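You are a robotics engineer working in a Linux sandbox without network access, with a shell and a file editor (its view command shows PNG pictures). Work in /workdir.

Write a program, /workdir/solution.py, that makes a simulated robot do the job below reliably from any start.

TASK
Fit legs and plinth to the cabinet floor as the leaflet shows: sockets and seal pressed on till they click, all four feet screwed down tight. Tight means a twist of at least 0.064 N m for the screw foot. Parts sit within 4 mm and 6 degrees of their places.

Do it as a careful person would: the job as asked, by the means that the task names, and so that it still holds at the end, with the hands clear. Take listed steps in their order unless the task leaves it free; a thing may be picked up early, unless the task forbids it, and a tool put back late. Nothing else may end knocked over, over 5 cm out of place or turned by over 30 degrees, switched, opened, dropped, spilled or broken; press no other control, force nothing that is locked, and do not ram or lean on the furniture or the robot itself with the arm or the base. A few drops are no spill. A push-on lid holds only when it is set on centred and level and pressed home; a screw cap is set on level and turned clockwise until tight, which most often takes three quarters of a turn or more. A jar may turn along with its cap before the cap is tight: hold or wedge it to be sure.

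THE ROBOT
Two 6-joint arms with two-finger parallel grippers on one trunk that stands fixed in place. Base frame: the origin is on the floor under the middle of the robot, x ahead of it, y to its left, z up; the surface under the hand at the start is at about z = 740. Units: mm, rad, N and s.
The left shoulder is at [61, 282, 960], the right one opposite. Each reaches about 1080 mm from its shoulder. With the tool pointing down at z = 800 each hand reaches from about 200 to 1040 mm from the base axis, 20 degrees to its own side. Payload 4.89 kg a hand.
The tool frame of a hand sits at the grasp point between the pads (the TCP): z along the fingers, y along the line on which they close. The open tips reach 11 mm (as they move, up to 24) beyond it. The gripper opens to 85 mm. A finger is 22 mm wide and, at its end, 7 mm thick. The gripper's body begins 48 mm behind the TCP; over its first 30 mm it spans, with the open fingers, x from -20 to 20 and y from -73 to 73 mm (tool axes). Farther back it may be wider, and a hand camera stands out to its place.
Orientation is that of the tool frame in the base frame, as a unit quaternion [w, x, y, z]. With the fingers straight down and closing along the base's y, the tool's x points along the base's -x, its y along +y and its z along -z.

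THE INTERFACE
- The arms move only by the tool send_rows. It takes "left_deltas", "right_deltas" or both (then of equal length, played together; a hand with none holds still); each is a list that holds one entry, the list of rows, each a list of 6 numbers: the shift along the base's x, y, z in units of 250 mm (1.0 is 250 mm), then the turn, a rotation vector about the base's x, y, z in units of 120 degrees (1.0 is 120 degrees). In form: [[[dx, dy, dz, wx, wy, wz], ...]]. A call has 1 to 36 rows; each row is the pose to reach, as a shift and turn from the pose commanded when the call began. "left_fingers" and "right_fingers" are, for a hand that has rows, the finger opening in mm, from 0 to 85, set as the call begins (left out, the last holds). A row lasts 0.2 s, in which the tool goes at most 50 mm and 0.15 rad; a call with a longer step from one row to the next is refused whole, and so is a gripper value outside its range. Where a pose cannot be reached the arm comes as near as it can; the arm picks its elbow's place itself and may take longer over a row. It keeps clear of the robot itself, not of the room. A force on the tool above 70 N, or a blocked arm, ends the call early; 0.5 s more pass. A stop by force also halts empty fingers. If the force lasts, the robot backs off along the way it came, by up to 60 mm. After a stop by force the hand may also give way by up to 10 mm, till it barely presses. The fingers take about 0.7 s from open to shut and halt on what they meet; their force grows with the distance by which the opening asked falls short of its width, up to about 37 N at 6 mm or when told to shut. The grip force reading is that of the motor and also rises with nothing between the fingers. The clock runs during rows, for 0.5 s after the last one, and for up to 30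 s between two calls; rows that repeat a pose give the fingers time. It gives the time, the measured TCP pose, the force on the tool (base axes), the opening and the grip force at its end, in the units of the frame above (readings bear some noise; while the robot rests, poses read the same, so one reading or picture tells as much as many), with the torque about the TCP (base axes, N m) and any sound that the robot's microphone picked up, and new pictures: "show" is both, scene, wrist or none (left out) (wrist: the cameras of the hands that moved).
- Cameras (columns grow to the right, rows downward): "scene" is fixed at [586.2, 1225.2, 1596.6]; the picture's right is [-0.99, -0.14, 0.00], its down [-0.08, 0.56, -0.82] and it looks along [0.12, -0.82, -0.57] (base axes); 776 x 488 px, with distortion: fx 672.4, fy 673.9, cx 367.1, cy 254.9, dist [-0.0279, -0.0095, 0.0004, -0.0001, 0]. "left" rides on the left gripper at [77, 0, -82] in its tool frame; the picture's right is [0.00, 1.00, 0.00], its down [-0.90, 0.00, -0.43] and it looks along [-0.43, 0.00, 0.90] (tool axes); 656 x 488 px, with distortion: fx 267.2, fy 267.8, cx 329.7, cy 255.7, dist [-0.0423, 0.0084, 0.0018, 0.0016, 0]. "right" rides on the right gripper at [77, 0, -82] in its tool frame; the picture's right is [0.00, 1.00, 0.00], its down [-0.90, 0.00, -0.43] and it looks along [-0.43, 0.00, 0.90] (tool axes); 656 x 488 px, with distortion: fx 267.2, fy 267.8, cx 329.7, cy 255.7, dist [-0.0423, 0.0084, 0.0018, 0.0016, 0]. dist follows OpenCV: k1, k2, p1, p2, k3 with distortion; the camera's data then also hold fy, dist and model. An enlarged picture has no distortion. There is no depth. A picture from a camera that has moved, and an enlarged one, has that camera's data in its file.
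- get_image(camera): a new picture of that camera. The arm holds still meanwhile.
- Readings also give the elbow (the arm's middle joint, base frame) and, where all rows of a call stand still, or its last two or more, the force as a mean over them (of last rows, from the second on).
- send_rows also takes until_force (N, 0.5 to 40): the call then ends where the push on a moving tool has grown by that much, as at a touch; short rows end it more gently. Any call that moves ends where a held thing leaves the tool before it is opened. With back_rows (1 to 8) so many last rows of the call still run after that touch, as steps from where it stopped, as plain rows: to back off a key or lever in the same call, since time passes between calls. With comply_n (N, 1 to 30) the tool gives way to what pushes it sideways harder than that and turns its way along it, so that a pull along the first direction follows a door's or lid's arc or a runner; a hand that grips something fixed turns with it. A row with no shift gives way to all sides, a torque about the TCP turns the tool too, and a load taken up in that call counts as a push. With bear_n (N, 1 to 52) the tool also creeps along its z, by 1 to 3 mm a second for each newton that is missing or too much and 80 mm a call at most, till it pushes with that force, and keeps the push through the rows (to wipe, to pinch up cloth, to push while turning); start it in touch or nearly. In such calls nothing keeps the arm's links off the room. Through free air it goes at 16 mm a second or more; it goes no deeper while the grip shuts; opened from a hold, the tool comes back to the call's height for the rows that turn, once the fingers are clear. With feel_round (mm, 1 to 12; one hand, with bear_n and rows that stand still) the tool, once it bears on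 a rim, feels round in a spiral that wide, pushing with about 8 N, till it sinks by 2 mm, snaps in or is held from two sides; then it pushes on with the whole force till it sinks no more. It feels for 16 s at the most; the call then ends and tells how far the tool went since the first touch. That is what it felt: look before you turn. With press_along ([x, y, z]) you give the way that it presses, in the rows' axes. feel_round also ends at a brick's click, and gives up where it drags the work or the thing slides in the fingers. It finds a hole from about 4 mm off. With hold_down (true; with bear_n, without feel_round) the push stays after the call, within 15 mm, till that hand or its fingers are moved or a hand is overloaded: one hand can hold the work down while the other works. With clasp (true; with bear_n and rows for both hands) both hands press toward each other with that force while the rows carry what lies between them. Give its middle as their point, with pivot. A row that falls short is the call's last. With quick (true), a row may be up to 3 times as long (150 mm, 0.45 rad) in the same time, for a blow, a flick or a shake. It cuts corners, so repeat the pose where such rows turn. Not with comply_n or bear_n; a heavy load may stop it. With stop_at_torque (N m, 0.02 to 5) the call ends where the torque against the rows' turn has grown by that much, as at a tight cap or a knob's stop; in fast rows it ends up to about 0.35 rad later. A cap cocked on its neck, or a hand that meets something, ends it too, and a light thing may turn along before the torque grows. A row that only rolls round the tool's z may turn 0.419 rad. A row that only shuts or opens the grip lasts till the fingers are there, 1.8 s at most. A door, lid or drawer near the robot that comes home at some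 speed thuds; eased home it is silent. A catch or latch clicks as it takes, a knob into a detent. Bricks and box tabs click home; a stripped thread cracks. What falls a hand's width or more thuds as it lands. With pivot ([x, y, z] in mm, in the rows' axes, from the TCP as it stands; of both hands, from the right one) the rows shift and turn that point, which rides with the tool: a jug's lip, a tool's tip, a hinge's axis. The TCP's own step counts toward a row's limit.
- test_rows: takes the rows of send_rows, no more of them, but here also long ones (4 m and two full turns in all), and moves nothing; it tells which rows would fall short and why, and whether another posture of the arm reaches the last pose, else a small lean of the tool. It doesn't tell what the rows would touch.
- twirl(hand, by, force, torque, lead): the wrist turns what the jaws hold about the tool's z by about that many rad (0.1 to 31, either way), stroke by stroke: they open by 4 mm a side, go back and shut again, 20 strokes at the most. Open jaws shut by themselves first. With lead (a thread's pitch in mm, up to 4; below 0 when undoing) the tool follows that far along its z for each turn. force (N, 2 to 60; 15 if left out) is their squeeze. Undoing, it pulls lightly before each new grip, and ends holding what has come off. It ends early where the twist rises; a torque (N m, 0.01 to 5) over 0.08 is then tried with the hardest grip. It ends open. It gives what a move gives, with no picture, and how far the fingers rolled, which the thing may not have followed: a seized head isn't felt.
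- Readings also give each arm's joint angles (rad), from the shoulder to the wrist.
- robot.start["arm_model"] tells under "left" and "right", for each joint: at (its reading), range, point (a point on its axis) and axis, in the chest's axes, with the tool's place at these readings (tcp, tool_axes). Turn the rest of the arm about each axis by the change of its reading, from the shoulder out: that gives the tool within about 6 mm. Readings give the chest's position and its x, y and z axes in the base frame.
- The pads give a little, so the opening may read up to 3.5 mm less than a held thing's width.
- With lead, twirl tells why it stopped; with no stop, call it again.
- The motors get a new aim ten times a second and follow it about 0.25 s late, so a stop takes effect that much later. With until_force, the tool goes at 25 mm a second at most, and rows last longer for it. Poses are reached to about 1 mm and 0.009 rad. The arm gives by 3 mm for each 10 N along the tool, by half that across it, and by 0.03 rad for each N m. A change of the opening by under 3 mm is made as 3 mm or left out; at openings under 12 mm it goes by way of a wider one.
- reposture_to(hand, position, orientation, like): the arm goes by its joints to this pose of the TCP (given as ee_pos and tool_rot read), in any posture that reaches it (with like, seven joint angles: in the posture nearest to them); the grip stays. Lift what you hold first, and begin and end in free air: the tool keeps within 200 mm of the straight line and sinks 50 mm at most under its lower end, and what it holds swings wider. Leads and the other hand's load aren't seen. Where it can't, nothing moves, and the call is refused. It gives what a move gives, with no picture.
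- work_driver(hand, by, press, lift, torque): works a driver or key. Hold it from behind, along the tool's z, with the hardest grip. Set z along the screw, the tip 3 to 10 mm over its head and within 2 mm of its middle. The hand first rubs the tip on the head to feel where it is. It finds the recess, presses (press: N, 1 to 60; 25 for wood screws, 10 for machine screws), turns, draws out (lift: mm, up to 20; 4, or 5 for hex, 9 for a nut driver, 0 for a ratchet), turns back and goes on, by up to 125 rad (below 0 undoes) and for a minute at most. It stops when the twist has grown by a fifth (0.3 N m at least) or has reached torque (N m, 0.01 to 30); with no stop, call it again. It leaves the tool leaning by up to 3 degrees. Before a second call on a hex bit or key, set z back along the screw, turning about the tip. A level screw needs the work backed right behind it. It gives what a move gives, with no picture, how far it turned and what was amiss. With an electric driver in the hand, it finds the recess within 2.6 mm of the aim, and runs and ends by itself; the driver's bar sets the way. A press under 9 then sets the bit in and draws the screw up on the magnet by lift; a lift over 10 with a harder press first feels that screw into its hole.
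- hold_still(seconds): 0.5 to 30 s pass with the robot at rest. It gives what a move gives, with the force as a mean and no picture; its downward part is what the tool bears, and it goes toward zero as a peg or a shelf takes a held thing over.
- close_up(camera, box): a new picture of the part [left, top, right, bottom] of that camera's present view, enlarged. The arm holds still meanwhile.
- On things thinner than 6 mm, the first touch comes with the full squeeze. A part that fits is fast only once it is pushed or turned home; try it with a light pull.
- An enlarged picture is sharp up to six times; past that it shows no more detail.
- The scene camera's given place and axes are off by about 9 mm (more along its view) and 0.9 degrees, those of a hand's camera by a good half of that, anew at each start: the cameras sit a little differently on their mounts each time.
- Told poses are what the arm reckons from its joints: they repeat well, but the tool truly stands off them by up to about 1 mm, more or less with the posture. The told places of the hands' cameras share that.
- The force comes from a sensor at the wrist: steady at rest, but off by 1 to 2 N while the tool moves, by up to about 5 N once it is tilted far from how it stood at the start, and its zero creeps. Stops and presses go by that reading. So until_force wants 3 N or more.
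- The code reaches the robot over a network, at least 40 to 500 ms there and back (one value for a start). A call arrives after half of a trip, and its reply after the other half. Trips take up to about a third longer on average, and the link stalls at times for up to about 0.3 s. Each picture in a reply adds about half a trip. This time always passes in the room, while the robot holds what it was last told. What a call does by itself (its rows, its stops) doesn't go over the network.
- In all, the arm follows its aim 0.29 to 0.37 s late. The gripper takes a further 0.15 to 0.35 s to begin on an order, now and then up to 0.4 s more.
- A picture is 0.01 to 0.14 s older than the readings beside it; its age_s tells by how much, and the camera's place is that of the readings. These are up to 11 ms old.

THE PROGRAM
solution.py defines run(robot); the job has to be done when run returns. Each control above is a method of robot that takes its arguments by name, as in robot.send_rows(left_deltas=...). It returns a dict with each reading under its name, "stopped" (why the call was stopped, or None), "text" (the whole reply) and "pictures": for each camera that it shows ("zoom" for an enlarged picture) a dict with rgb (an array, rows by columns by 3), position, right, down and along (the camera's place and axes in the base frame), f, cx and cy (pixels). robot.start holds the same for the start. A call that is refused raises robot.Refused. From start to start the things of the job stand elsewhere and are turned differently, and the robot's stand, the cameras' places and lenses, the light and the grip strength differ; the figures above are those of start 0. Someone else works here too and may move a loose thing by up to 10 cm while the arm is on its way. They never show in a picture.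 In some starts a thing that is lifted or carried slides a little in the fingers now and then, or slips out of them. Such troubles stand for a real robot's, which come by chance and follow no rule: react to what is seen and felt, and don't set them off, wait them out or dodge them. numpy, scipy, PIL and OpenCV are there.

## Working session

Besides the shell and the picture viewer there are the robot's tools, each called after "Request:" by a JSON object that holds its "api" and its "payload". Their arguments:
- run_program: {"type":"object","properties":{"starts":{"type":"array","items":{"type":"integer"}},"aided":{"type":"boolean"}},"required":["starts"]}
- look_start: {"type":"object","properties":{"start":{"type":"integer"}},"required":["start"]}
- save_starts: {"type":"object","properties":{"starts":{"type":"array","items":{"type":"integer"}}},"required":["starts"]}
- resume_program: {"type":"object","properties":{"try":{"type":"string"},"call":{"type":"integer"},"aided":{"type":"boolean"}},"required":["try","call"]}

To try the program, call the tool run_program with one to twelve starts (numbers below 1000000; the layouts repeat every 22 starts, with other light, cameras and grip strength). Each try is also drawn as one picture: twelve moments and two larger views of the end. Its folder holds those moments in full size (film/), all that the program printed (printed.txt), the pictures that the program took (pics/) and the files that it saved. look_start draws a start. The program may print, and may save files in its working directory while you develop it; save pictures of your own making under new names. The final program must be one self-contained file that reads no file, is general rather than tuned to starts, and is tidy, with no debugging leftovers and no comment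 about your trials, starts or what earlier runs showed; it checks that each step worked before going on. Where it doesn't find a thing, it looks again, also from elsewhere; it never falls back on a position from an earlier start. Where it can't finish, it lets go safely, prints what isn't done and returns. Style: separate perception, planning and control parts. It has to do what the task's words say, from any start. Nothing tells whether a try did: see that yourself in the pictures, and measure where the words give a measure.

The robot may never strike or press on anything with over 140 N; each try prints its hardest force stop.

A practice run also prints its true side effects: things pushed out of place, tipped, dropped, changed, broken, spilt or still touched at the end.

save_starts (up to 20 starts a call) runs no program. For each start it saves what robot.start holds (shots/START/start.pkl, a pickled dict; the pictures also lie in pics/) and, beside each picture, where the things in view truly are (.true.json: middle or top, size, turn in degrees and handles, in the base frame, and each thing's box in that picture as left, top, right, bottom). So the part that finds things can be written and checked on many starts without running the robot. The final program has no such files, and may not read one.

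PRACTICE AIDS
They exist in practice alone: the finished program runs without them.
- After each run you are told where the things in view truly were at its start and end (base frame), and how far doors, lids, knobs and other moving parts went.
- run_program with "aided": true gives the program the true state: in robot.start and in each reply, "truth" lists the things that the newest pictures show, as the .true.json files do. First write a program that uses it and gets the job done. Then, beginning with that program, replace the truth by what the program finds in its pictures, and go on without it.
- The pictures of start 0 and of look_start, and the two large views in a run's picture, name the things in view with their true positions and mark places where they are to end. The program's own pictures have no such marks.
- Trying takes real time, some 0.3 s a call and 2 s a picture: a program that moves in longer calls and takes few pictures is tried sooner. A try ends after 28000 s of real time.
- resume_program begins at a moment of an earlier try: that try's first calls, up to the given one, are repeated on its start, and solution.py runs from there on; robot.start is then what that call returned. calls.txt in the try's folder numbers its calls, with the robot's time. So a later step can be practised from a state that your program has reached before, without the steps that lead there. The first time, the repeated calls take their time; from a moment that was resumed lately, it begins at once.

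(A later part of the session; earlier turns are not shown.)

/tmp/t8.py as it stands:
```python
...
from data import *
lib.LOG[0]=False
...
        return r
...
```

```bash
cd /workdir && cat src/d_control.py
```

```text
# ======================================================================================
# Control
# ======================================================================================

class Trouble(Exception):
    """A step did not work out as planned."""


class Arm:
    """One arm with its gripper and its camera."""

    def __init__(self, robot, side):
        self.robot, self.side = robot, side
        self.kinematics = Kinematics(robot.start, side)
        self.note(robot.start)
        self.sample = View(robot.start["pictures"][side])
        self.mount = inv(self.pose) @ self.sample.told
        self.correction = np.eye(4)
        self.load = Load(WIDE_OPEN)
        self.width = None
        self.sounds = []

    def note(self, reply):
        """Take over the readings of a reply."""
        side, self.reply = self.side, reply
        self.pose = shift(*reply[side + "_ee_pos"])
        self.pose[:3, :3] = Rotation.from_quat(np.roll(reply[side + "_tool_rot"], -1)).as_matrix()
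        self.joints = np.array(reply[side + "_joint angles"])[Kinematics.FREE]
        self.gap = reply[side + "_finger_gap"]
        self.force = np.array(reply.get(side + "_mean force", reply[side + "_force"]))

    def solids(self):
        _, corners = self.kinematics.chain(self.joints)
        return (hand_solids(round(self.gap)).moved(self.pose)
                + joined(rod_between(a, b, 65).grown(10) for a, b in zip(corners, corners[1:])))

    def sight(self, tool):
        """A view that only tells where things would show with the tool in this pose."""
        self.sample.pose = tool @ self.mount @ self.correction
        return self.sample

    def view(self, picture):
        hand = (finger_solids(round(self.gap)) + PALM).moved(self.pose)
        return View(picture, self.correction, hand)

    def look(self):
        return self.view(self.robot.get_image(camera=self.side)["pictures"][self.side])

    def zoom(self, points):
        """An enlarged picture that frames these points."""
        size = self.sample.size
        pixels = self.sight(self.pose).project(points)[0].clip(0, size)
        half = np.clip(((np.ptp(pixels, axis=0) + 30) / size).max(), 1 / 5, 0.98) * size / 2
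        middle = np.clip((pixels.min(0) + pixels.max(0)) / 2, half, size - half)
        frame = [int(value) for value in (*(middle - half), *(middle + half))]
        return self.view(self.robot.close_up(camera=self.side, box=frame)["pictures"]["zoom"])

    def call(self, name, **arguments):
        """Give the robot an order; tell whether it was carried out to its end."""
        try:
            self.note(getattr(self.robot, name)(**arguments))
        except self.robot.Refused as refusal:
            raise Trouble(f"the robot refused: {refusal}") from None
        text = self.reply["text"]
        self.sounds += [line for line in text.splitlines() if line.startswith("heard")]
        if self.reply["stopped"] or "out of reach" in text or "heard" in text:  # DEV
            log("    !", [l[:130] for l in text.splitlines() if any(k in l for k in ("stopped", "reach", "heard", "felt", "roll", "stroke", "feel"))])  # DEV
        CLOCK[0] = self.reply["clock"]  # DEV
        if self.width and self.gap < self.width - 7:
            self.width = None
            raise Trouble(f"the {self.side} hand has lost what it held")
        return not self.reply["stopped"] and "out of reach" not in text

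    def play(self, poses, fingers=None, **options):
        """Send the tool through poses, one to a row; tell whether it got to the last."""
        if fingers is not None:
            options[self.side + "_fingers"] = float(fingers)
        while poses:
            lead = self.line(poses[0], 48, 0.145)[:-1]
            batch = list(itertools.takewhile(
                lambda pose: norm(turn_between(self.pose, pose)) < 2.8, (lead + poses)[:36]))
            poses = (lead + poses)[len(batch):]
            rows = [np.r_[(pose[:3, 3] - self.pose[:3, 3]) / 250,
                          turn_between(self.pose, pose) / np.radians(120)].tolist()
                    for pose in batch]
            if not self.call("send_rows", **{self.side + "_deltas": [rows]}, **options):
                return False
        return True

    def line(self, goal, step, angle=0.06):
        rows = max(norm(goal[:3, 3] - self.pose[:3, 3]) / step,
                   norm(turn_between(self.pose, goal)) / angle, 1e-6)
        return [blend(self.pose, goal, share) for share in spaced(0, 1, 1 / rows)[1:]]

    def pass_through(self, poses, **options):
        """Go through poses that should be free; if the arm is held up, it backs off a little."""
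        passed = [self.pose] + poses
        if (self.play(poses + poses[-1:], **options)
                and norm(poses[-1][:3, 3] - self.pose[:3, 3]) < 5):
            return
        gaps = [norm(pose[:3, 3] - self.pose[:3, 3]) for pose in passed]
        behind = [k for k in range(np.argmin(gaps)) if gaps[k] > 6]
        if behind:
            self.play(self.line(passed[behind[-1]], 10), until_force=15)
        raise Trouble(f"the {self.side} arm was stopped on its way")

    def follow(self, path, wary=False):
        """Follow a planned path; where it is tight, the arm goes slowly and stops at a touch."""
        tight = ndimage.maximum_filter1d([wary or gap < 12 for _, gap in path], 3)
        for slow, stretch in itertools.groupby(zip(tight, path), key=lambda row: row[0]):
            self.pass_through([pose for _, (pose, _) in stretch],
                              **({"until_force": 10} if slow else {}))

    def move(self, goal):
        """Go straight to a pose nearby, and make up for what the arm falls short."""
        self.pass_through(self.line(goal, 10, 0.04), until_force=10)
        if norm(goal[:3, 3] - self.pose[:3, 3]) > 0.2 or norm(turn_between(self.pose, goal)) > 2e-3:
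            self.play([goal] * 2)

    def way_to(self, goal, obstacles, berth=0.5):
        return plan_path(self.kinematics, self.joints, goal, self.load, obstacles, berth)

    def travel(self, goal, obstacles, wary=False):
        path = self.way_to(goal, obstacles)
        if path is None:
            raise Trouble(f"there is no free way for the {self.side} arm")
        self.follow(path, wary)

    def grope(self, goal, force, step=5.0):
        """Go slowly to a pose, but stop at a touch; tell whether the way was free."""
        return self.play(self.line(goal, step), until_force=force)

    def grip(self, width):
        """Shut the fingers; tell whether they hold something of that width."""
        self.play([self.pose], fingers=0)
        self.width = width if abs(self.gap + 1 - width) < 4 else None
        return self.width is not None

    def open(self, opening):
        self.width, self.load = None, Load(opening)
        if abs(self.gap - opening) > 1.5:
            self.play([self.pose], fingers=opening)

    def weigh(self):
        """The steady reading of the force sensor."""
        self.play([self.pose] * 2)
        return self.force

    def press(self, force, poses=None, **options):
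        """Bear straight down, standing still or going through poses."""
        self.play(poses or [self.pose] * 12, bear_n=float(force), press_along=[0, 0, -1], **options)

    def unload(self, zero):
        """Let the arm spring back, till the tool bears no more than it did in free air."""
        for _ in range(6):
            strain = (self.weigh() - zero)[2]
            if strain < 3:
                break
            self.play([shift(z=0.33 * (strain - 1)) @ self.pose] * 2)

    def heard(self, *words):
        return any(word in sound for sound in self.sounds for word in words)
```

```bash
cd /workdir && cat src/e_job.py
```

```text
# ======================================================================================
# The job
# ======================================================================================

# Views of the floor that calibrate a camera: bearing (toward the other arm), slant, distance.
CALIBRATION_VIEWS = [(-30, 25, 330), (0, 45, 400), (0, 10, 300), (50, 30, 340), (100, 30, 340)]
# Views of an arm's own side of the kit: a point in the floor's frame, then as above.
SURVEY_VIEWS = [((30, 320), 90, 35, 400), ((30, 320), 45, 35, 400), ((30, 320), 0, 40, 420),
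                ((-60, 320), 0, 5, 340), ((150, 200), 0, 28, 340), ((150, 420), 0, 22, 340),
                ((30, 320), -60, 35, 400)]
# Views around the place where a thing was lost.
SEARCH_VIEWS = [(-70, 35, 360), (-25, 40, 380), (0, 8, 330), (30, 40, 380), (80, 35, 360)]
# Views of a clip's pin, past the foot above it.
PIN_VIEWS = [(70, 35, 240), (-70, 35, 240), (50, 45, 280), (-50, 45, 280)]

FOOT_PITCH = 3.0    # mm for each turn
FOOT_TORQUE = 0.25  # N m; well over what counts as tight, as the wrist's sensor is not exact


class Surveyor:
    """Moves the cameras about, and keeps the scene true to what they show."""

    def __init__(self, robot):
        self.robot = robot
        self.arms = [Arm(robot, side) for side in ("left", "right")]
        self.scene = None
        self.doubts = []  # places near which things have got lost
        self.rounds = itertools.cycle((0, 17, -17))

    def other(self, arm):
        return self.arms[1 - self.arms.index(arm)]

    def obstacles(self, arm, but=None):
        return self.scene.obstacles(but) + self.other(arm).solids()

    def fly(self, arm, goal):
        """Take an empty hand to a pose, if it can be done high over all that may have moved."""
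        path = arm.way_to(goal, self.obstacles(arm) + self.scene.headroom())
        if path:
            arm.follow(path)
        else:
            arm.travel(goal, self.obstacles(arm))

    def park(self, arm):
        place = shift(420, 580 * arm.kinematics.sign, 1020) @ FINGERS_DOWN
        if norm(arm.pose[:3, 3] - place[:3, 3]) > 20:
            self.fly(arm, place)

    def take_turn(self, arm):
        self.park(self.other(arm))

    def look_at(self, arm, target, bearing, slant, distance):
        """Pictures of a point from the given side, or from as near to that as the arm gets."""
        way = target - arm.kinematics.base
        wanted = np.array([-arm.kinematics.sign * bearing, slant, distance])
        easy = np.array([np.degrees(np.arctan2(way[1], way[0])), 55, 450])
        for share in (0, 0.15, 0.3, 0.5, 0.75):
            tool = vantage(arm.mount, target, *(wanted + share * (easy - wanted)))
            path = arm.way_to(tool, self.obstacles(arm) + self.scene.headroom(), 18)
            if path:
                arm.follow(path)
                arm.open(WIDE_OPEN)
                return [arm.look()]
        return []

    def locate_floor(self):
        """The floor's rough pose, from the first pictures or from more with the hands turned."""
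        pictures = self.robot.start["pictures"]
        views = [arm.view(pictures[arm.side]) for arm in self.arms]
        for bearing in (30, 60, 0, None):
            floor = find_floor(views, 740 - BENCH_Z)
            if floor is not None:
                return floor
            for arm in self.arms if bearing is not None else ():
                aside = turn("z", -arm.kinematics.sign * bearing) @ turn("y", -15) @ FINGERS_DOWN
                arm.travel(shift(*arm.pose[:3, 3] + 20 * UP) @ aside, self.other(arm).solids())
                views.append(arm.look())
        raise Trouble("the cabinet floor is not in sight")

    def calibrate(self, arm):
        """Find how the arm's camera sits, and the floor with it; returns the pictures taken."""
        floor, views = self.scene.floor, []
        for spin_by in (0, 20, -20):
            for bearing, slant, distance in CALIBRATION_VIEWS:
                views += self.look_at(arm, floor.centre, bearing + spin_by, slant, distance)
            result = calibrate(views, floor.pose)
            if result:
                arm.correction, floor.pose = result
                log("calibrated", arm.side, len(views), arm.correction[:3, 3].round(2), floor.pose[:3, 3].round(2))  # DEV
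                for view in views:
                    view.correct(arm.correction)
                return views
        raise Trouble("the holes of the cabinet floor cannot be made out")

    def survey(self):
        """Look over the whole kit with both hands, each time from somewhat other sides."""
        views, spin_by = [], next(self.rounds)
        first = self.scene is None
        if first:
            self.scene = Scene(self.locate_floor())
        for arm in self.arms[::-1]:
            self.take_turn(arm)
            if first:
                views += self.calibrate(arm)
            for (x, y), bearing, *sight in SURVEY_VIEWS:
                target = apply(self.scene.floor.pose, np.array([[x, y * arm.kinematics.sign, 0]]))
                views += self.look_at(arm, target[0], bearing + spin_by, *sight)
        self.scene.discover(views)

    def search(self, place):
        """Look all round a place where a thing has got lost."""
        arm = min(self.arms, key=lambda arm: norm(place - arm.kinematics.base))
        self.take_turn(arm)
        place = np.r_[place[:2], self.scene.floor.pose[2, 3]]
        self.scene.discover([view for sight in SEARCH_VIEWS
                             for view in self.look_at(arm, place, *sight)])

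    def lose(self, thing):
        if thing in self.scene.things:
            self.scene.forget(thing)
            self.doubts.append(thing.centre)

    def find_lost(self, shape):
        """Look for what has got lost, and make sure that a loose part of this shape is known."""
        doubted = bool(self.doubts)
        while self.doubts:
            place = self.doubts.pop()
            if self.scene.missing():
                log("  search", place.round(), [s.name for s in self.scene.missing()])  # DEV
                self.search(place)
        if doubted and self.scene.missing() or not self.scene.loose(shape):
            log("  survey", [s.name for s in self.scene.missing()])  # DEV
            self.survey()
        if not self.scene.loose(shape):
            raise Trouble(f"no {shape.name} is to be found")

    def watch(self, arm):
        """Make sure that the loose things in sight are still where they were."""
        gone = self.scene.gone([arm.look()])
        for thing in gone:
            self.lose(thing)
        if gone:
            raise Trouble(f"a {gone[0].shape.name} has moved")

    def inspect(self, arm, thing, slack):
        """Measure a thing anew from close by."""
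        views = [arm.zoom(thing.skin)]
        fit = self.scene.refit(thing, views, slack)
        log(f"  inspect q {fit.quality:.2f}/{fit.samples}", diff(thing.shape, thing.pose, fit.pose))  # DEV
        snap("look", views[0], thing.shape, fit.pose)  # DEV
        if fit.quality < 0.33:
            self.lose(thing)
            raise Trouble(f"the {thing.shape.name} is not where it was thought to be")
        thing.pose = fit.pose

    def check_grasp(self, transfer):
        """See how a thing truly sits in the hand, as it may have slid or swung in the fingers."""
        arm, thing = transfer.arm, transfer.thing
        thing.pose = arm.pose @ inv(transfer.grasp)
        views = [arm.zoom(thing.skin)]
        slack = (1, 1, 1, 0.03, 0.03, 0.3 if thing.shape.round else 0.03)
        rolled = [thing.pose @ turn("z", roll) for roll in (-30, -15, 15, 30) if thing.shape is TUBE]
        fit = self.scene.refit(thing, views, slack, rolled)
        if fit.quality < 0.62:
            pads = (arm.pose @ (0, 0, finger_reach(transfer.width) - 10, 1))[:3]
            slid = [nudge(thing.pose, np.r_[-drop * UP, swing * arm.pose[:3, 1]], pads)
                    for drop in (0, 8) for swing in np.radians(range(-28, 29, 7))]
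            fit = self.scene.refit(thing, [arm.look()], (3, 0.1), slid)
            log(f"  slid? q {fit.quality:.2f}/{fit.samples}", diff(thing.shape, thing.pose, fit.pose, arm.pose))  # DEV
            views = [arm.zoom(apply(fit.pose, thing.shape.skin))]
            fit = self.scene.refit(thing, views, slack, [fit.pose])
        log(f"  in hand q {fit.quality:.2f}/{fit.samples}", diff(thing.shape, thing.pose, fit.pose, arm.pose))  # DEV
        snap("hand", views[0], thing.shape, fit.pose)  # DEV
        if fit.quality > 0.33:
            thing.pose, transfer.grasp = fit.pose, inv(fit.pose) @ arm.pose
            arm.load = Load(transfer.width, thing.shape, transfer.grasp)

    def measure_host(self, arm, host, marks):
        """Where the marks of a host truly are, if they can be made out."""
        views = [arm.zoom(host.skin if host.shape in (CLIP, BOARD) else marks)]
        slack = np.r_[2, 2, 0.7, np.array([0.5, 0.5, 2]) / host.shape.radius]
        fit = self.scene.refit(host, views, slack)
        log(f"  host q {fit.quality:.2f}/{fit.samples}", diff(host.shape, host.pose, fit.pose))  # DEV
        snap("host", views[0], host.shape, fit.pose)  # DEV
        if fit.quality > 0.35 and fit.samples > 10:
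            return apply(fit.pose @ inv(host.pose), marks)
        return None

    def locate_pins(self, transfer):
        """Where the board belongs; as it would hide the clips, they are measured beforehand."""
        arm, end = transfer.arm, transfer.end
        self.take_turn(arm)
        hosts, moved = self.scene.marks(BOARD, end.seat), []
        for clip, marks in hosts:
            sights = (self.measure_host(arm, clip, marks) for sight in PIN_VIEWS
                      if self.look_at(arm, marks.mean(0), *sight))
            moved.append(next((points for points in sights if points is not None), marks))
        return follow_marks(end.pose, [marks for _, marks in hosts], moved)

    def locate_seat(self, transfer):
        """Carry a part near its seat, and find where it is to be let go."""
        arm, thing, end = transfer.arm, transfer.thing, transfer.end
        host, marks = self.scene.marks(thing.shape, end.seat)[0]
        obstacles, visited = self.obstacles(arm, thing), []
        for tool in itertools.islice(plan_lookouts(arm, transfer, marks, obstacles), 40):
            fresh = all(norm(tool[:3, 3] - place) > 35 for place in visited)
            path = fresh and len(visited) < 3 and arm.way_to(tool, obstacles)
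            if path:
                arm.follow(path)
                visited.append(tool[:3, 3])
                self.check_grasp(transfer)
                if transfer.aim is not None:
                    return transfer.aim
                moved = self.measure_host(arm, host, marks)
                if moved is not None:
                    return follow_marks(end.pose, [marks], [moved])
        if not visited:
            raise Trouble(f"there is no free way to the seat of the {thing.shape.name}")
        return end.pose


class Fitter(Surveyor):
    """Fits the parts with both arms, one at a time."""

    def __init__(self, robot):
        super().__init__(robot)
        self.carried = None  # the transfer whose thing is in a hand

    def reach(self, arm, tool, opening):
        """Bring an empty hand over a pose, look that nothing has moved, and come down to it."""
        self.take_turn(arm)
        over = above(arm.kinematics, tool, Load(max(opening, arm.gap)), self.scene.headroom())
        self.fly(arm, over)
        arm.open(opening)
        self.watch(arm)
        if norm(over[:3, 3] - tool[:3, 3]) > 1:
            arm.travel(tool, self.obstacles(arm), wary=True)

    def back_out(self, arm, opening, by=APPROACH):
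        arm.open(opening)
        arm.grope(arm.pose @ shift(z=-by), 8)

    def pick(self, transfer):
        arm, thing = transfer.arm, transfer.thing
        self.reach(arm, thing.pose @ transfer.grasp @ shift(z=-APPROACH), transfer.openings[0])
        self.inspect(arm, thing, (0.7, 0.015))
        tool = thing.pose @ transfer.grasp
        arm.move(tool @ shift(z=-APPROACH))
        arm.grope(tool, 6)
        log("  at grasp", (arm.pose[:3, 3] - tool[:3, 3]).round(1))  # DEV
        if norm(arm.pose[:3, 3] - tool[:3, 3]) > 3 or not arm.grip(transfer.width):
            log("  gap", arm.gap)  # DEV
            self.lose(thing)
            self.back_out(arm, transfer.openings[0])
            raise Trouble(f"the hand did not get hold of the {thing.shape.name}")
        self.carried, transfer.grasp = transfer, inv(thing.pose) @ arm.pose
        arm.load = Load(transfer.width, thing.shape, transfer.grasp)
        if not arm.grope(shift(z=transfer.lift) @ arm.pose, 20):
            raise Trouble(f"the {thing.shape.name} is caught")
        log("  lifted", arm.gap, arm.force)  # DEV

    def let_go(self, transfer, falls_to=None):
        """Open the hand, draw it back and see where the thing has come to rest."""
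        arm, thing = transfer.arm, transfer.thing
        thing.pose = arm.pose @ inv(transfer.grasp) if falls_to is None else falls_to
        self.carried = None
        self.back_out(arm, transfer.openings[1])
        self.inspect(arm, thing, (2, 0.05))

    def set_down(self, transfer):
        arm, over = transfer.arm, shift(z=LIFT) @ transfer.end.pose
        arm.travel(over @ transfer.grasp, self.obstacles(arm, transfer.thing))
        self.check_grasp(transfer)
        arm.move(over @ transfer.grasp)
        if arm.grope(shift(z=6 - LIFT) @ arm.pose, 5):
            arm.grope(shift(z=-14) @ arm.pose, 3, 1.5)
        self.let_go(transfer)

    def push_in(self, transfer, goal):
        """Lower a held part to the goal, feeling for the way if it catches; how high it stays."""
        arm, thing = transfer.arm, transfer.thing
        joint, tool = JOINTS[thing.shape], goal @ transfer.grasp

        def height():
            return arm.pose[2, 3] - tool[2, 3]

        def wiggle():
            angles = np.radians(joint.wiggle) * np.sin(np.linspace(0, 4 * np.pi, 25))
            arm.press(8, [nudge(arm.pose, np.r_[0, 0, 0, angle * UP], goal[:3, 3])
                          for angle in angles])

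        def feel():
            arm.press(min(joint.push, 15), feel_round=3)

        def press():
            arm.press(joint.push)

        arm.move(shift(z=transfer.end.rise - 8) @ tool)
        zero = arm.weigh()
        arm.sounds.clear()
        arm.grope(shift(z=-2) @ tool, 4, 3.0)
        log(f"  touch h {height():.1f}", (arm.pose[:3, 3] - tool[:3, 3])[:2].round(1), (arm.force - zero).round(1))  # DEV
        for step in (press, feel, press, wiggle, press) if joint.snaps else (feel, wiggle, feel):
            thing.snapped = joint.snaps and arm.heard("snap", "click")
            if thing.snapped or not joint.snaps and height() < 4:
                break
            step()
            log(f"  {step.__name__} h {height():.1f}", (arm.pose[:3, 3] - tool[:3, 3])[:2].round(1), (arm.force - zero).round(1))  # DEV
            arm.unload(zero)
            log(f"  unloaded h {height():.1f}", (arm.pose[:3, 3] - tool[:3, 3])[:2].round(1), (arm.force - zero).round(1))  # DEV
        thing.snapped = joint.snaps and arm.heard("snap", "click")
        return height()

    def insert(self, transfer):
        arm, thing, end = transfer.arm, transfer.thing, transfer.end
        joint = JOINTS[thing.shape]
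        for _ in range(3):
            goal = self.locate_seat(transfer)
            stops = np.array([goal, shift(z=end.rise - 8) @ goal]) @ transfer.grasp
            if (arm.kinematics.solve(stops)[1].min() < -1
                    or Load(transfer.width).clearance(stops[0], self.obstacles(arm, thing)) < -2):
                raise Trouble(f"the {thing.shape.name} has slid too far in the fingers")
            arm.move(shift(z=end.rise) @ goal @ transfer.grasp)
            height = self.push_in(transfer, goal)
            if thing.snapped or height < (joint.entry - 3 if joint.snaps else 4):
                seat = self.scene.seat(thing.shape, end.seat)
                sunk = shift(z=seat[2, 3] - goal[2, 3]) @ goal if thing.shape is CLIP else None
                return self.let_go(transfer, sunk)
            arm.grope(shift(z=end.rise - height) @ arm.pose, 12)
        raise Trouble(f"the {thing.shape.name} does not go in")

    def come_from_above(self, thing, point, pad, opening):
        """Bring a hand close over a point of a thing; returns the arm and its pose at the point."""
        plan = plan_from_above(self.arms, apply(thing.pose, point[None])[0], pad, opening,
                               self.scene.obstacles(thing))
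        if not plan:
            raise Trouble(f"no hand reaches the top of the {thing.shape.name}")
        arm, tool = plan
        log("  from above", arm.side, f"{180 - lean(tool):.0f}")  # DEV
        place = apply(thing.pose, point[None])[0]
        self.reach(arm, raised(arm.kinematics, tool, tool[2, 3] + 45), opening)
        self.inspect(arm, thing, (1.5, 0.015))
        tool = shift(*apply(thing.pose, point[None])[0] - place) @ tool
        arm.move(shift(z=20) @ tool)
        return arm, tool

    def press_home(self, thing, seat):
        """Press a part that has not snapped in yet, with the finger tips on its top."""
        opening = 26 if thing.shape is SOCKET else 0
        top = thing.shape.skin[:, 2].max()
        for along in (0,) if thing.shape is SOCKET else (0, -100, 100, 0):
            arm, tool = self.come_from_above(
                thing, np.array([along, 0, top]),
                lambda slant: (9 * (slant > 2), 0, finger_reach(opening)), opening)
            zero = arm.weigh()
            arm.sounds.clear()
            arm.grope(shift(z=-10) @ tool, 4, 3.0)
            log(f"  tips touch {arm.pose[2, 3] - tool[2, 3]:.1f}", (arm.force - zero).round(1))  # DEV
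            arm.press(52, [arm.pose] * 16)
            log(f"  tips press {arm.pose[2, 3] - tool[2, 3]:.1f}", (arm.force - zero).round(1))  # DEV
            arm.unload(zero)
            thing.snapped = arm.heard("snap", "click")
            self.back_out(arm, opening)
            self.inspect(arm, thing, (2, 0.03))
            if thing.snapped:
                return
        if self.scene.rise_over_seat(thing, seat) > 1.5:
            raise Trouble(f"the {thing.shape.name} does not snap in")

    def screw(self, foot, seat):
        """Turn a foot down its thread until it is tight."""
        arm, tool = self.come_from_above(foot, 29 * UP, lambda _: (0, 0, finger_reach(54) - 14), 72)
        left = self.scene.rise_over_seat(foot, seat)
        arm.grope(tool, 6)
        tight, turns = False, 0.0
        arm.sounds.clear()
        for _ in range(8):
            arm.call("twirl", hand=arm.side, by=6.3, force=25, torque=FOOT_TORQUE, lead=FOOT_PITCH)
            rolled = abs(arm.reply.get("fingers rolled", 6.3))
            tight = "twist" in (arm.reply["stopped"] or "") and rolled < 0.5
            turns += rolled / (2 * np.pi)
            log("  twirl", f"{rolled:.2f}", (arm.pose[:3, 3] - tool[:3, 3]).round(1), arm.force, arm.reply["clock"], [k for k in arm.reply if "left" not in k and "right" not in k] if turns < 1.1 else "")  # DEV
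            sunk = shift(z=-min(FOOT_PITCH * turns, left))
            arm.move(sunk @ tool)
            if tight:
                break
        foot.pose = sunk @ foot.pose
        arm.open(72)
        arm.grope(shift(z=20) @ arm.pose, 8)
        arm.move(raised(arm.kinematics, arm.pose, arm.pose[2, 3] + 25))
        self.inspect(arm, foot, (2, 0.03))
        if not tight or self.scene.rise_over_seat(foot, seat) > 3:
            raise Trouble("the screw foot does not come tight")

    def on_seat(self, shape, seat):
        """The loose part that sits on a seat, if there is one; it may not be fast yet."""
        joint = JOINTS[shape]
        most = joint.entry + 3 if joint.snaps else 14 if shape is FOOT else 5
        return next((thing for thing in self.scene.loose(shape)
                     if self.scene.rise_over_seat(thing, seat) < most), None)

    def advance(self, shape, seat):
        """Take the next step toward filling a seat; tell whether it is filled."""
        self.find_lost(shape)
        thing = self.on_seat(shape, seat)
        if thing:
            if shape is FOOT:
                self.screw(thing, seat)
            elif JOINTS[shape].snaps and not thing.snapped:
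                self.press_home(thing, seat)
            log("  off seat", diff(shape, self.scene.seat(shape, seat), thing.pose))  # DEV
            thing.pose, thing.seat = self.scene.seat(shape, seat), seat
            return True
        transfer = plan_transfer(self.arms, self.scene, shape, seat)
        if not transfer:
            for thing in self.scene.loose(shape):
                self.lose(thing)
            raise Trouble(f"no way is found to bring a {shape.name} to its place")
        log(f"{shape.name} {seat} [{CLOCK[0]:.0f} s]: {transfer.arm.side} from", transfer.thing.centre.round(), f"tilt {180 - lean(transfer.grasp):.0f} cost {transfer.cost:.1f}", "rest" if transfer.end.seat is None else "")  # DEV
        if shape is BOARD and transfer.end.seat is not None:
            transfer.aim = self.locate_pins(transfer)
        self.pick(transfer)
        if transfer.end.seat is None:
            self.set_down(transfer)
        else:
            self.insert(transfer)
        return False

    def empty_hands(self):
        """After a mishap: set down what is still held, or note where it has slipped out."""
        transfer = self.carried
        if not transfer:
            return
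        arm, thing = transfer.arm, transfer.thing
        thing.pose = arm.pose @ inv(transfer.grasp)
        try:
            plan = arm.width and plan_rest(self.scene, transfer)
            if plan:
                transfer.end, transfer.openings = plan[0], (None, plan[1])
                self.set_down(transfer)
        except Trouble as trouble:
            print("While setting down:", trouble)
        if self.carried:
            self.carried = None
            try:
                if arm.width:
                    arm.grope(shift(z=-250) @ arm.pose, 3)
            except Trouble as trouble:
                print("While lowering:", trouble)
            thing.pose = arm.pose @ inv(transfer.grasp)
            self.lose(thing)
            self.back_out(arm, transfer.width + 10)

    def fill(self, shape, seat):
        for _ in range(14):
            try:
                if self.advance(shape, seat):
                    return
            except Trouble as trouble:
                print(f"{shape.name} {seat + 1}: {trouble}")
                log("TROUBLE", trouble, CLOCK[0])  # DEV
                self.empty_hands()
        raise Trouble(f"a {shape.name} could not be fitted")

    def work(self):
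        self.survey()
        for shape, seats in SEATS.items():
            for seat in range(len(seats)):
                self.fill(shape, seat)

    def withdraw(self):
        for arm in self.arms if self.scene else ():
            try:
                self.park(arm)
            except Trouble as trouble:
                print("While withdrawing:", trouble)

    def undone(self):
        fitted = [(thing.shape, thing.seat) for thing in self.scene.fitted()] if self.scene else []
        return [f"{shape.name} {seat + 1}" for shape, seats in SEATS.items()
                for seat in range(len(seats)) if (shape, seat) not in fitted]


def run(robot):
    fitter = Fitter(robot)
    try:
        fitter.work()
    except Trouble as trouble:
        print("Stopped:", trouble)
    fitter.withdraw()
    undone = fitter.undone()
    print("Not done: " + ", ".join(undone) if undone else "All parts are fitted.")
```

```bash
cd /workdir && ls runs/016_start44 && sed -n 1,90p runs/016_start44/dev.txt | cut -c1-190
```

```text
calls.txt
dev.txt
film
film.png
log.pkl
pics
printed.txt
s001_look_socket.jpg
s002_hand_socket.jpg
s003_host_floor.jpg
s004_look_socket.jpg
s005_look_socket.jpg
s006_hand_socket.jpg
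s007_host_floor.jpg
s008_look_socket.jpg
s009_look_socket.jpg
s010_hand_socket.jpg
s011_host_floor.jpg
s012_look_socket.jpg
s013_look_socket.jpg
s014_hand_socket.jpg
s015_host_floor.jpg
s016_look_socket.jpg
s017_look_tube.jpg
s018_hand_tube.jpg
s019_host_socket.jpg
s020_look_tube.jpg
s021_look_tube.jpg
s022_hand_tube.jpg
s023_host_socket.jpg
s024_look_tube.jpg
s025_look_tube.jpg
s026_hand_tube.jpg
s027_host_socket.jpg
s028_look_tube.jpg
s029_look_tube.jpg
s030_hand_tube.jpg
s031_host_socket.jpg
s032_look_tube.jpg
s033_look_clip.jpg
s034_hand_clip.jpg
s035_host_tube.jpg
s036_look_clip.jpg
s037_look_clip.jpg
s038_hand_clip.jpg
s039_host_tube.jpg
s040_hand_clip.jpg
s041_look_clip.jpg
s042_look_clip.jpg
s043_hand_clip.jpg
s044_host_tube.jpg
s045_look_clip.jpg
s046_look_foot.jpg
s047_hand_foot.jpg
s048_host_tube.jpg
s049_look_foot.jpg
s050_look_foot.jpg
s051_look_foot.jpg
s052_look_foot.jpg
s053_hand_foot.jpg
s054_host_tube.jpg
s055_look_foot.jpg
s056_look_foot.jpg
s057_look_foot.jpg
s058_look_foot.jpg
s059_hand_foot.jpg
s060_host_tube.jpg
s061_look_foot.jpg
s062_look_foot.jpg
s063_look_foot.jpg
s064_look_foot.jpg
s065_hand_foot.jpg
s066_host_tube.jpg
s067_look_foot.jpg
s068_look_foot.jpg
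s069_look_foot.jpg
s070_host_clip.jpg
s071_host_clip.jpg
s072_look_board.jpg
s073_hand_board.jpg
s074_look_board.jpg
s075_look_seal.jpg
s076_hand_seal.jpg
s077_host_board.jpg
s078_look_seal.jpg
solution.py
calibrated right 5 [ 3.46 -0.32 -4.49] [794.66 -31.08 769.29]
calibrated left 5 [ 2.65 -2.14 -0.81] [794.32 -32.04 770.08]
  found plinth board [ 794.  -435.3  813. ] lean 0 q 0.63
  found plinth seal [ 793.9 -386.3  765.8] lean 3 q 0.71
  found plinth clip [ 946.7 -315.6  763.8] lean 0 q 0.59
  found plinth clip [778.1 176.4 764.2] lean 0 q 0.59
  found leg socket [670.8 368.8 773. ] lean 1 q 0.57
  found leg tube [928.4 185.3 802.8] lean 0 q 0.61
  found leg socket [773.2 306.4 773.5] lean 1 q 0.54
  found leg tube [857.2 475.  756.8] lean 89 q 0.53
  found leg socket [678.  179.9 771.5] lean 1 q 0.53
  found leg tube [974.9 467.9 756.9] lean 89 q 0.52
  found leg socket [648.4 266.  773.6] lean 7 q 0.52
  found leg tube [806.9 229.6 802.4] lean 0 q 0.60
  found screw foot [ 689.  -324.6  768.2] lean 0 q 0.58
  found screw foot [ 688.7 -238.7  768.7] lean 1 q 0.54
  found screw foot [ 763.9 -324.9  768.6] lean 1 q 0.57
  found screw foot [ 783.4 -239.1  768.8] lean 1 q 0.54
leg socket 0 [82 s]: right from [678. 180. 772.] tilt 0 cost 0.0 
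  inspect q 0.76/230 d[-0.8  0.3  0. ] r[ 0.1  0.  -0.5]
  at grasp [-0.5 -0.1 -0.1]
  lifted 43.6 [ 0.1  0.  -0.7]
  in hand q 0.78/199 d[ 0.1 -0.4  0.2] r[ 0.4 -0.4  0.2]
  host q 0.83/22 d[-0.4  1.3  0. ] r[-0.  -0.   0.1]
    ! ["stopped in row 7 (right hand): the force on the tool changed by as much as was asked; the commanded pose now lies on the row's lin"]
  touch h 5.8 [ 0.7 -0.6] [-0.1  0.8 -1. ]
    ! ['heard: snap']
  press h -2.2 [1. 0.] [-11.2  -2.8  36.2]
  unloaded h -2.1 [1.1 0.2] [2.5 1.  2.1]
  inspect q 0.78/231 d[-1.6 -0.8  1.4] r[-0.8  0.6 -0.3]
  off seat d[-0.7  0.9 -0.7] r[-0.5  0.2 -0.2]
leg socket 1 [168 s]: left from [773. 306. 773.] tilt 0 cost 0.1 
  inspect q 0.70/221 d[0.2 0.1 0.2] r[ 0.5  0.7 -0. ]
  at grasp [-0.1 -0.4 -0.3]
  lifted 44.0 [ 1.1  0.5 -1.3]
  in hand q 0.76/194 d[ 0.  -0.7 -0.5] r[ 0.  -0.1  0.2]
  host q 0.78/22 d[-1.1 -0.2  0.1] r[ 0.  -0.   0.1]
    ! ["stopped in row 5 (left hand): the force on the tool changed by as much as was asked; the commanded pose now lies on the row's line"]
  touch h 8.7 [0.4 0. ] [-0.4 -1.  -0.6]
    ! ['heard: snap']
  press h -0.1 [ 0.7 -0.4] [-9.9  2.3 36.1]
  unloaded h -0.1 [ 0.9 -0.3] [ 0.  -2.5  2.4]
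  inspect q 0.77/221 d[-0.5 -0.2 -0.5] r[0.4 0.5 0.2]
  off seat d[-0.9 -0.6 -0.6] r[0.4 0.3 0.3]
leg socket 2 [237 s]: left from [648. 266. 774.] tilt 0 cost 0.1 
  inspect q 0.72/222 d[-0.3  0.2  0.5] r[ 0.3  0.9 -0.1]
  at grasp [ 0.1  0.5 -0.2]
  lifted 43.6 [ 0.8 -0.2 -0.9]
  in hand q 0.78/193 d[ 0.1 -0.1  0.4] r[-0.1 -0.4  0.2]
  host q 0.81/22 d[-0.3 -0.3  0.1] r[-0.  0.  0.]
    ! ["stopped in row 6 (left hand): the force on the tool changed by as much as was asked; the commanded pose now lies on the row's line"]
  touch h 7.6 [-0.3 -0.2] [-0.2  0.4 -0.7]
    ! ['heard: snap']
  press h -1.2 [-0. -1.] [-9.4  6.4 36.4]
  unloaded h -1.2 [ 0.1 -1. ] [ 0.5 -2.6  1.7]
  inspect q 0.73/222 d[-1.3  0.2  1.1] r[-0.1  0.7 -0.6]
  off seat d[-1.3 -1.2 -0.1] r[-0.2  0.4 -0.3]
leg socket 3 [302 s]: left from [671. 369. 773.] tilt 0 cost 0.4 
  inspect q 0.79/230 d[-0.  -0.1  0.9] r[ 0.9  0.6 -0.1]
  at grasp [-0.  -0.2  0.1]
  lifted 43.6 [ 0.7 -0.5 -0.6]
  in hand q 0.79/196 d[-0.5 -0.3 -0.1] r[-0.4 -0.4 -0. ]
  host q 0.80/22 d[-1.   0.1 -0. ] r[-0.  -0.   0.2]
    ! ["stopped in row 5 (left hand): the force on the tool changed by as much as was asked; the commanded pose now lies on the row's line"]
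  touch h 7.4 [0.6 0.3] [ 0.7 -1.3 -1.2]
    ! ['heard: snap']
  press h -0.9 [ 0.7 -0.4] [-9.6  2.  36.2]
  unloaded h -0.7 [ 1.  -0.3] [ 0.1 -2.8  2.3]
  inspect q 0.79/232 d[-0.6  1.5  0.9] r[ 0.1 -0.2 -0.4]
  off seat d[-0.9  1.3  0.2] r[ 0.5 -0.4  0.1]
leg tube 0 [358 s]: left from [807. 230. 802.] tilt 20 cost 0.6 
  inspect q 0.73/188 d[0.3 1.2 0.2] r[-0.1 -0.1 -0.8]
  at grasp [ 0.2 -0.1  0.2]
  lifted 31.6 [0.6 0.4 0.6]
  in hand q 0.76/171 d[-0.5 -0.2  0.8] r[0.3 0.3 0.6]
  host q 0.79/195 d[-0.   2.   0.2] r[ 0.3  0.7 -0.7]
    ! ["stopped in row 11 (left hand): the force on the tool changed by as much as was asked; the commanded pose now lies on the row's lin"]
  touch h 0.2 [0.4 0.1] [-0.6 -0.2  0.5]
  inspect q 0.78/127 d[-1.3  0.4  0.7] r[ 0.7  0.3 -0. ]
  off seat d[-0.8  2.4  0.9] r[ 0.4  0.5 -0.7]
leg tube 1 [408 s]: left from [928. 185. 803.] tilt 10 cost 0.2 
  inspect q 0.68/184 d[0.5 1.2 0.1] r[ 0. -0. -0.]
  at grasp [ 0.8 -0.3 -0.1]
  lifted 31.6 [ 0.9  0.5 -0.1]
  in hand q 0.76/175 d[-0.4 -0.7  0.6] r[ 0.2 -0.1  1. ]
  host q 0.77/207 d[-1.   1.7  0.2] r[ 0.4  0.8 -0.3]
  touch h 0.3 [ 0.1 -0.8] [-0.1  0.9  2.4]
  inspect q 0.84/127 d[-0.9  0.9  0.6] r[0.1 0.4 0.1]
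  off seat d[-1.5  1.7  0.8] r[ 0.3  0.3 -0.5]
leg tube 2 [449 s]: left from [857. 475. 757.] tilt 20 cost 3.8 
```

```bash
cd /workdir && cat dev/rec.py dev/aids.py dev/build.py dev/ed.py; cat /tmp/t8.py; cat dev/test_find.py
```

```text
import pickle as _pickle, time as _time, traceback as _traceback

np.set_printoptions(precision=2, suppress=True, linewidth=200)
_devfile = open("dev.txt", "w")


def log(*a):
    print(*a, file=_devfile, flush=True)



class _Recorder:
    """Dev only: logs every call and reply (without pixels) for offline replay."""

    def __init__(self, robot):
        self._robot, self.start, self.Refused = robot, robot.start, robot.Refused
        self.log = [("start", {}, self._strip(robot.start))]
        self.real = 0.0

    @staticmethod
    def _strip(reply):
        out = dict(reply)
        out["pictures"] = {k: {a: b for a, b in v.items() if a != "rgb"}
                           for k, v in reply.get("pictures", {}).items()}
        return out

    def __getattr__(self, name):
        def call(**kw):
            t = _time.time()
            try:
                reply = getattr(self._robot, name)(**kw)
            except self.Refused as e:
                self.log.append((name, kw, {"refused": str(e)}))
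                raise
            self.real += _time.time() - t
            self.log.append((name, kw, self._strip(reply)))
            return reply
        return call


_plain_run = run


def run(robot):
    global REC
    REC = _Recorder(robot)
    t = _time.time()
    try:
        _plain_run(REC)
    except Exception:
        print(_traceback.format_exc()[-700:]); log(_traceback.format_exc())
    finally:
        clock = [r["clock"] for _, _, r in REC.log if "clock" in r][-1]
        pics = sum(len(r.get("pictures", {})) for _, _, r in REC.log)
        print(f"[dev] real {_time.time() - t:.0f} s (robot {REC.real:.0f}, cpu {_time.process_time():.0f}), "
              f"sim {clock:.0f} s, calls {len(REC.log) - 1}, pictures {pics}")
        _pickle.dump(REC.log, open("log.pkl", "wb"))


def diff(shape, a, b, axes=np.eye(4)):
    twin = min(shape.twins(), key=lambda t: norm(turn_between(a @ t, b)))
    r = axes[:3, :3].T
    return f"d{(r @ (shape.centre(b) - shape.centre(a))).round(1)} r{(r @ np.degrees(turn_between(a @ twin, b))).round(1)}"


_snaps = []


def snap(name, view, shape, pose):
    im = np.ascontiguousarray((255 * (view.rgb[:, :, ::-1] / 255.) ** 0.7).astype(np.uint8))
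    points = apply(pose, shape.outline(apply(inv(pose), view.eye[None])[0])[:, :3])
    seen = ~(shape.solids.grown(-0.7).moved(pose) + view.blockers).hide(points, view.eye)
    uv, d = view.project(points[seen])
    for u in uv[d > 20]:
        cv2.circle(im, tuple(np.rint(u * 16).clip(-1e6, 1e6).astype(int)), 20, (0, 255, 0), -1, cv2.LINE_AA, 4)
    _snaps.append(name)
    cv2.imwrite(f"s{len(_snaps):03d}_{name}_{shape.name.split()[-1]}.jpg", im)


CLOCK = [0]
"""python3 dev/build.py [job file] : dev build with recorder;  python3 dev/build.py final : clean build"""
import sys,glob
parts=sorted(glob.glob('/workdir/src/*.py'))
extra=sys.argv[1:]
s=''.join(open(p).read() for p in parts)
open('/workdir/dev/lib.py','w').write(s+open('/workdir/dev/aids.py').read()+"\n\nLOG=[True]\ndef log(*a):\n    if LOG[0]: print(*a)\n")
if extra==['final']:
    s=''.join(l for l in s.splitlines(True) if not l.rstrip().endswith('# DEV'))
else:
    s+=''.join(open(p).read() for p in ['/workdir/dev/aids.py']+extra)+open('/workdir/dev/rec.py').read()
open('/workdir/solution.py','w').write(s)
compile(s,'solution.py','exec'); print(len(s.splitlines()),'lines')
G='/workdir/src/a_geometry.py'; P='/workdir/src/b_perception.py'; C='/workdir/src/c_planning.py'; D='/workdir/src/d_control.py'; J='/workdir/src/e_job.py'
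def sub(path, old, new, count=1):
    s=open(path).read(); assert s.count(old)>=1, (path, old[:60]); open(path,'w').write(s.replace(old,new,count))
def between(path, a, b, new):
    s=open(path).read(); i=s.index(a); j=s.index(b,i) if b else len(s); open(path,'w').write(s[:i]+new+s[j:])
import sys,resource,tracemalloc; sys.path.insert(0,'/workdir/dev')
from data import *
lib.LOG[0]=False
print('import',rss())
views,floor,truth,R=load('runs/016_start51',52); R.log=None; print('views',len(views),rss())
def wrap(owner,name):
    f=getattr(owner,name)
    def g(*a,**k):
        b=rss(); r=f(*a,**k); c=rss()
        if c[1]>b[1]+5 or abs(c[0]-b[0])>15: print(name,b,c)
        return r
    setattr(owner,name,g)
for n in('add_tones','find_leaflet','best_fit','template','fit_colour'): wrap(lib,n)
for n in('__init__','proposals','clear'): wrap(lib.Hull,n)
sc=Scene(floor); sc.discover([v for v in views if not v.zoomed]); print('end',rss())
arms=[Arm(R,s) for s in('left','right')]; del views; print(rss())
for sh in SEATS: plan_transfer(arms,sc,sh,0); print(sh.name,rss())
"""re-discover the things of logged first surveys and compare with the truth files"""
import sys; sys.path.insert(0,'/workdir/dev')
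from data import *
lib.LOG[0]=False
for run in sys.argv[1:]:
    views,floor,truth,R=load(run,75); truth=tru(run); t0=time.time(); sc=Scene(floor); sc.discover([v for v in views if not v.zoomed]); bad=[]
    for t in truth:
        if t['name'] not in KIND: continue
        sh=KIND[t['name']]; d,th=min([(norm(x.centre-t['centre']),x) for x in sc.things if x.shape is sh],default=(999,None),key=lambda a:a[0])
        if d>4: bad.append(f"MISS {t['name']} {t['centre']} t{t['tilt']} d{d:.0f}"); continue
        p=truth_pose(t); e=abs(lean(th.pose)-t['tilt']) if p is None else min(np.degrees(norm(turn_between(p@w,th.pose))) for w in sh.twins()) if sh is not FOOT else lean(th.pose)
        if e>4: bad.append(f"{sh.name} e{e:.0f}")
    print(run[-11:],'%.0fs'%(time.time()-t0),len(sc.things),bad,flush=True)
```

```bash
cd /workdir && for s in 44 45 47 48 49 51 53 54; do echo "== $s"; grep -n -A3 "touch h" runs/016_start$s/dev.txt | grep -B1 -A2 "snap" | grep -E "touch|press|unloaded" | cut -c1-110 | awk '{$1="";print}' | paste - - - | cut -c1-220; done
```

```text
== 44
 touch h 5.8 [ 0.7 -0.6] [-0.1 0.8 -1. ]	 press h -2.2 [1. 0.] [-11.2 -2.8 36.2]	 unloaded h -2.1 [1.1 0.2] [2.5 1. 2.1]
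 touch h 8.7 [0.4 0. ] [-0.4 -1. -0.6]	 press h -0.1 [ 0.7 -0.4] [-9.9 2.3 36.1]	 unloaded h -0.1 [ 0.9 -0.3] [ 0. -2.5 2.4]
 touch h 7.6 [-0.3 -0.2] [-0.2 0.4 -0.7]	 press h -1.2 [-0. -1.] [-9.4 6.4 36.4]	 unloaded h -1.2 [ 0.1 -1. ] [ 0.5 -2.6 1.7]
 touch h 7.4 [0.6 0.3] [ 0.7 -1.3 -1.2]	 press h -0.9 [ 0.7 -0.4] [-9.6 2. 36.2]	 unloaded h -0.7 [ 1. -0.3] [ 0.1 -2.8 2.3]
 touch h 0.6 [0.4 0.4] [-0.2 0.3 1.3]	 press h -12.3 [ 0.5 -0.3] [-3.2 -1.1 34.6]	 unloaded h -12.1 [ 0.3 -0.1] [0.3 0.2 1. ]
== 45
 touch h 8.6 [0.8 0.2] [ 0.7 0.1 -0.9]	 press h -0.6 [ 0.7 -0.4] [-6. 3.4 35.2]	 unloaded h -0.6 [ 0.1 -0. ] [0.6 0.7 0.6]
 touch h 7.0 [ 0.8 -0.1] [ 1.6 0.6 -2.1]	 press h -0.6 [ 0.7 -0.2] [-7.7 2.9 36. ]	 unloaded h -0.5 [ 0.7 -0.2] [ 2.6 -0.1 2.8]
 touch h 8.1 [ 0.2 -0.3] [-0.1 -0.4 0.2]	 press h -0.4 [ 0.5 -0.4] [-8.9 3. 36.8]	 unloaded h -0.3 [0.4 0. ] [ 1.6 -2.6 2.9]
 touch h 7.0 [0. 0.5] [ 1.9 0.2 -3.3]	 press h -0.1 [0.3 0.2] [-10.8 3.5 37. ]	 unloaded h 0.3 [ 0.2 -0.5] [0.4 0.3 0.2]
 touch h 1.7 [-1.1 -0.3] [-0.7 0.3 1.4]	 press h -6.3 [0.5 0.3] [-4.4 -1.1 36.6]	 unloaded h -6.1 [-0.2 -0. ] [0.1 1.9 2.8]
== 47
 touch h 7.4 [-0.1 0.6] [ 0.3 -1.1 -0.3]	 press h -0.4 [ 0.3 -0.3] [-8.4 2.8 36. ]	 unloaded h -1.1 [ 0.5 -0.6] [-0.5 -3.1 2.9]
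 touch h 7.5 [0.5 0.3] [ 0.5 -0.5 -0.4]	 press h -1.6 [ 0.5 -0.2] [-8. 2.3 35.9]	 unloaded h -1.6 [ 0.5 -0.4] [ 3.2 -0.2 2.2]
 touch h 7.4 [0.4 0.2] [-0.7 0.4 -0.3]	 press h -1.0 [ 0.6 -0.4] [-7.8 6.2 36.3]	 unloaded h -1.1 [ 0.3 -0.3] [1.9 0. 2.2]
 touch h 6.9 [-0.8 0.3] [ 0.6 -0.3 -1.2]	 press h -5.7 [ 0.6 -0.9] [-9.1 1.7 35. ]	 unloaded h -5.6 [ 0.6 -0.8] [ 1.2 -2.8 2.1]
 touch h 1.6 [-0.9 0.4] [-0.6 0.5 1.8]	 press h -9.0 [1.2 1.1] [-3.9 1.3 35.8]	 unloaded h -8.7 [0.7 0.6] [1.1 2.7 2.3]
== 48
 touch h 7.3 [-0.1 -0. ] [ 0.7 0.4 -0.6]	 press h 0.1 [-0. 0.7] [-10.9 -1.6 36.4]	 unloaded h -0.0 [0.5 0.5] [0.2 2.8 1.5]
 touch h 7.9 [ 0.1 -0.3] [ 0. 0.7 -2.8]	 press h -0.1 [ 0.3 -0.6] [-12. 4.5 35.4]	 unloaded h 0.1 [ 0.7 -0.8] [ 2.9 -1. 1.3]
 touch h 8.9 [ 0.5 -0.3] [ 0.4 -1.4 -0.1]	 press h -0.3 [ 0.8 -0.7] [-10.2 4.3 37.1]	 unloaded h -0.1 [ 0.7 -0.4] [-0.2 0.4 0.4]
== 49
 touch h 7.6 [ 0. -0.2] [ 0.2 0.5 -0.2]	 press h -0.6 [0.3 0.2] [-11.6 -3.6 36.4]	 unloaded h -1.0 [0.6 0.1] [2.8 0.6 1.2]
 touch h 7.5 [ 0.6 -0.2] [ 0.2 -0.3 -0.9]	 press h -0.4 [ 0.3 -0.8] [-8.8 2.6 35.9]	 unloaded h -0.7 [ 0.2 -0.7] [ 2.3 -2.2 1.8]
 touch h 8.2 [ 0.1 -0.3] [-0.1 -1. -0.8]	 press h -0.8 [ 0.5 -0.6] [-8.5 3.6 36.4]	 unloaded h -0.9 [ 0.5 -0.5] [ 1. -4. 1.6]
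 touch h 7.0 [-0.2 -0.1] [ 0.8 -0.6 -0.9]	 press h -6.4 [ 1.4 -0.7] [-5.6 2.1 34.8]	 unloaded h -6.7 [ 1.1 -0.2] [ 2.8 -2.4 2.9]
 touch h 3.0 [ 0.9 -0.2] [1.6 0.7 1.8]	 press h 0.4 [ 1. -0.3] [-2.3 -0.8 37.6]	 unloaded h 0.7 [0.4 0.5] [1.4 0.2 0.3]
== 51
 touch h 8.4 [ 0. -0.8] [-0.1 1. -0.8]	 press h -0.3 [-0.2 -0.5] [-10. 5.2 35.6]	 unloaded h -0.2 [ 0.2 -0.7] [-1.2 0.2 2.7]
 touch h 7.5 [0.3 0.2] [ 0.4 -0.5 0. ]	 press h -0.7 [ 0.4 -0. ] [-9.6 1.4 36.8]	 unloaded h -0.8 [0.6 0.1] [ 2.7 -2.4 2.7]
 touch h 8.7 [ 0. -0.7] [-0.6 1. 0.9]	 press h -0.8 [ 0. -0.4] [-10. 6.4 37.6]	 unloaded h -0.7 [ 0.2 -0.5] [-0.3 -0.1 0.6]
 touch h 7.4 [ 0.5 -0.4] [ 0.1 -0.4 -1.2]	 press h -1.3 [ 0.6 -0.4] [-9.3 1.6 37.6]	 unloaded h -1.3 [ 0.4 -0.3] [ 1.7 -2.4 2.2]
 touch h 1.7 [-0.9 -0.2] [-0.9 0.4 2. ]	 press h -9.5 [0.7 0.5] [-4. -0.2 35.1]	 unloaded h -9.1 [0.2 0. ] [-0.2 0.5 0.3]
== 53
 touch h 10.3 [ 0.3 -0.2] [ 0.4 -0.4 -1.2]	 press h -3.6 [0.7 0.6] [-7.7 -1.8 33.1]	 unloaded h -3.5 [0.6 0.3] [ 1.7 -0.9 3.2]
 touch h 8.1 [-0.1 -0.2] [-0.3 -0.4 -1.6]	 press h -0.5 [-0.2 -0.2] [-10.3 3.4 35.2]	 unloaded h -0.5 [ 0.2 -0.5] [ 2.5 -1.3 1.9]
 touch h 7.8 [ 0.7 -0.4] [ 0.3 0. -2. ]	 press h -0.4 [ 0.4 -0.5] [-5.8 4.5 34.8]	 unloaded h -0.3 [-0.2 -0.1] [ 0.7 -0.6 0.5]
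 touch h 9.0 [ 0.8 -0.4] [ 1. -0.2 -1.7]	 press h 0.7 [ 0.7 -0.4] [-8.6 3.8 36.4]	 unloaded h 0.8 [ 0.7 -0.3] [ 3.1 -1.2 2.1]
 touch h 12.5 [-0.1 0.3] [-0. -0.1 0.7]	 press h -9.7 [ 0.9 -0.6] [-2.9 0.5 32. ]	 unloaded h -8.8 [ 0.5 -0.1] [-0.1 -0.5 0.2]
== 54
 touch h 7.4 [0.3 0.6] [ 0.2 -0.4 0.1]	 press h -10.2 [ 1.5 -0.7] [-5.7 1.7 31.6]	 unloaded h -10.2 [ 0.8 -0.4] [ 3.5 -1.6 2.2]
```

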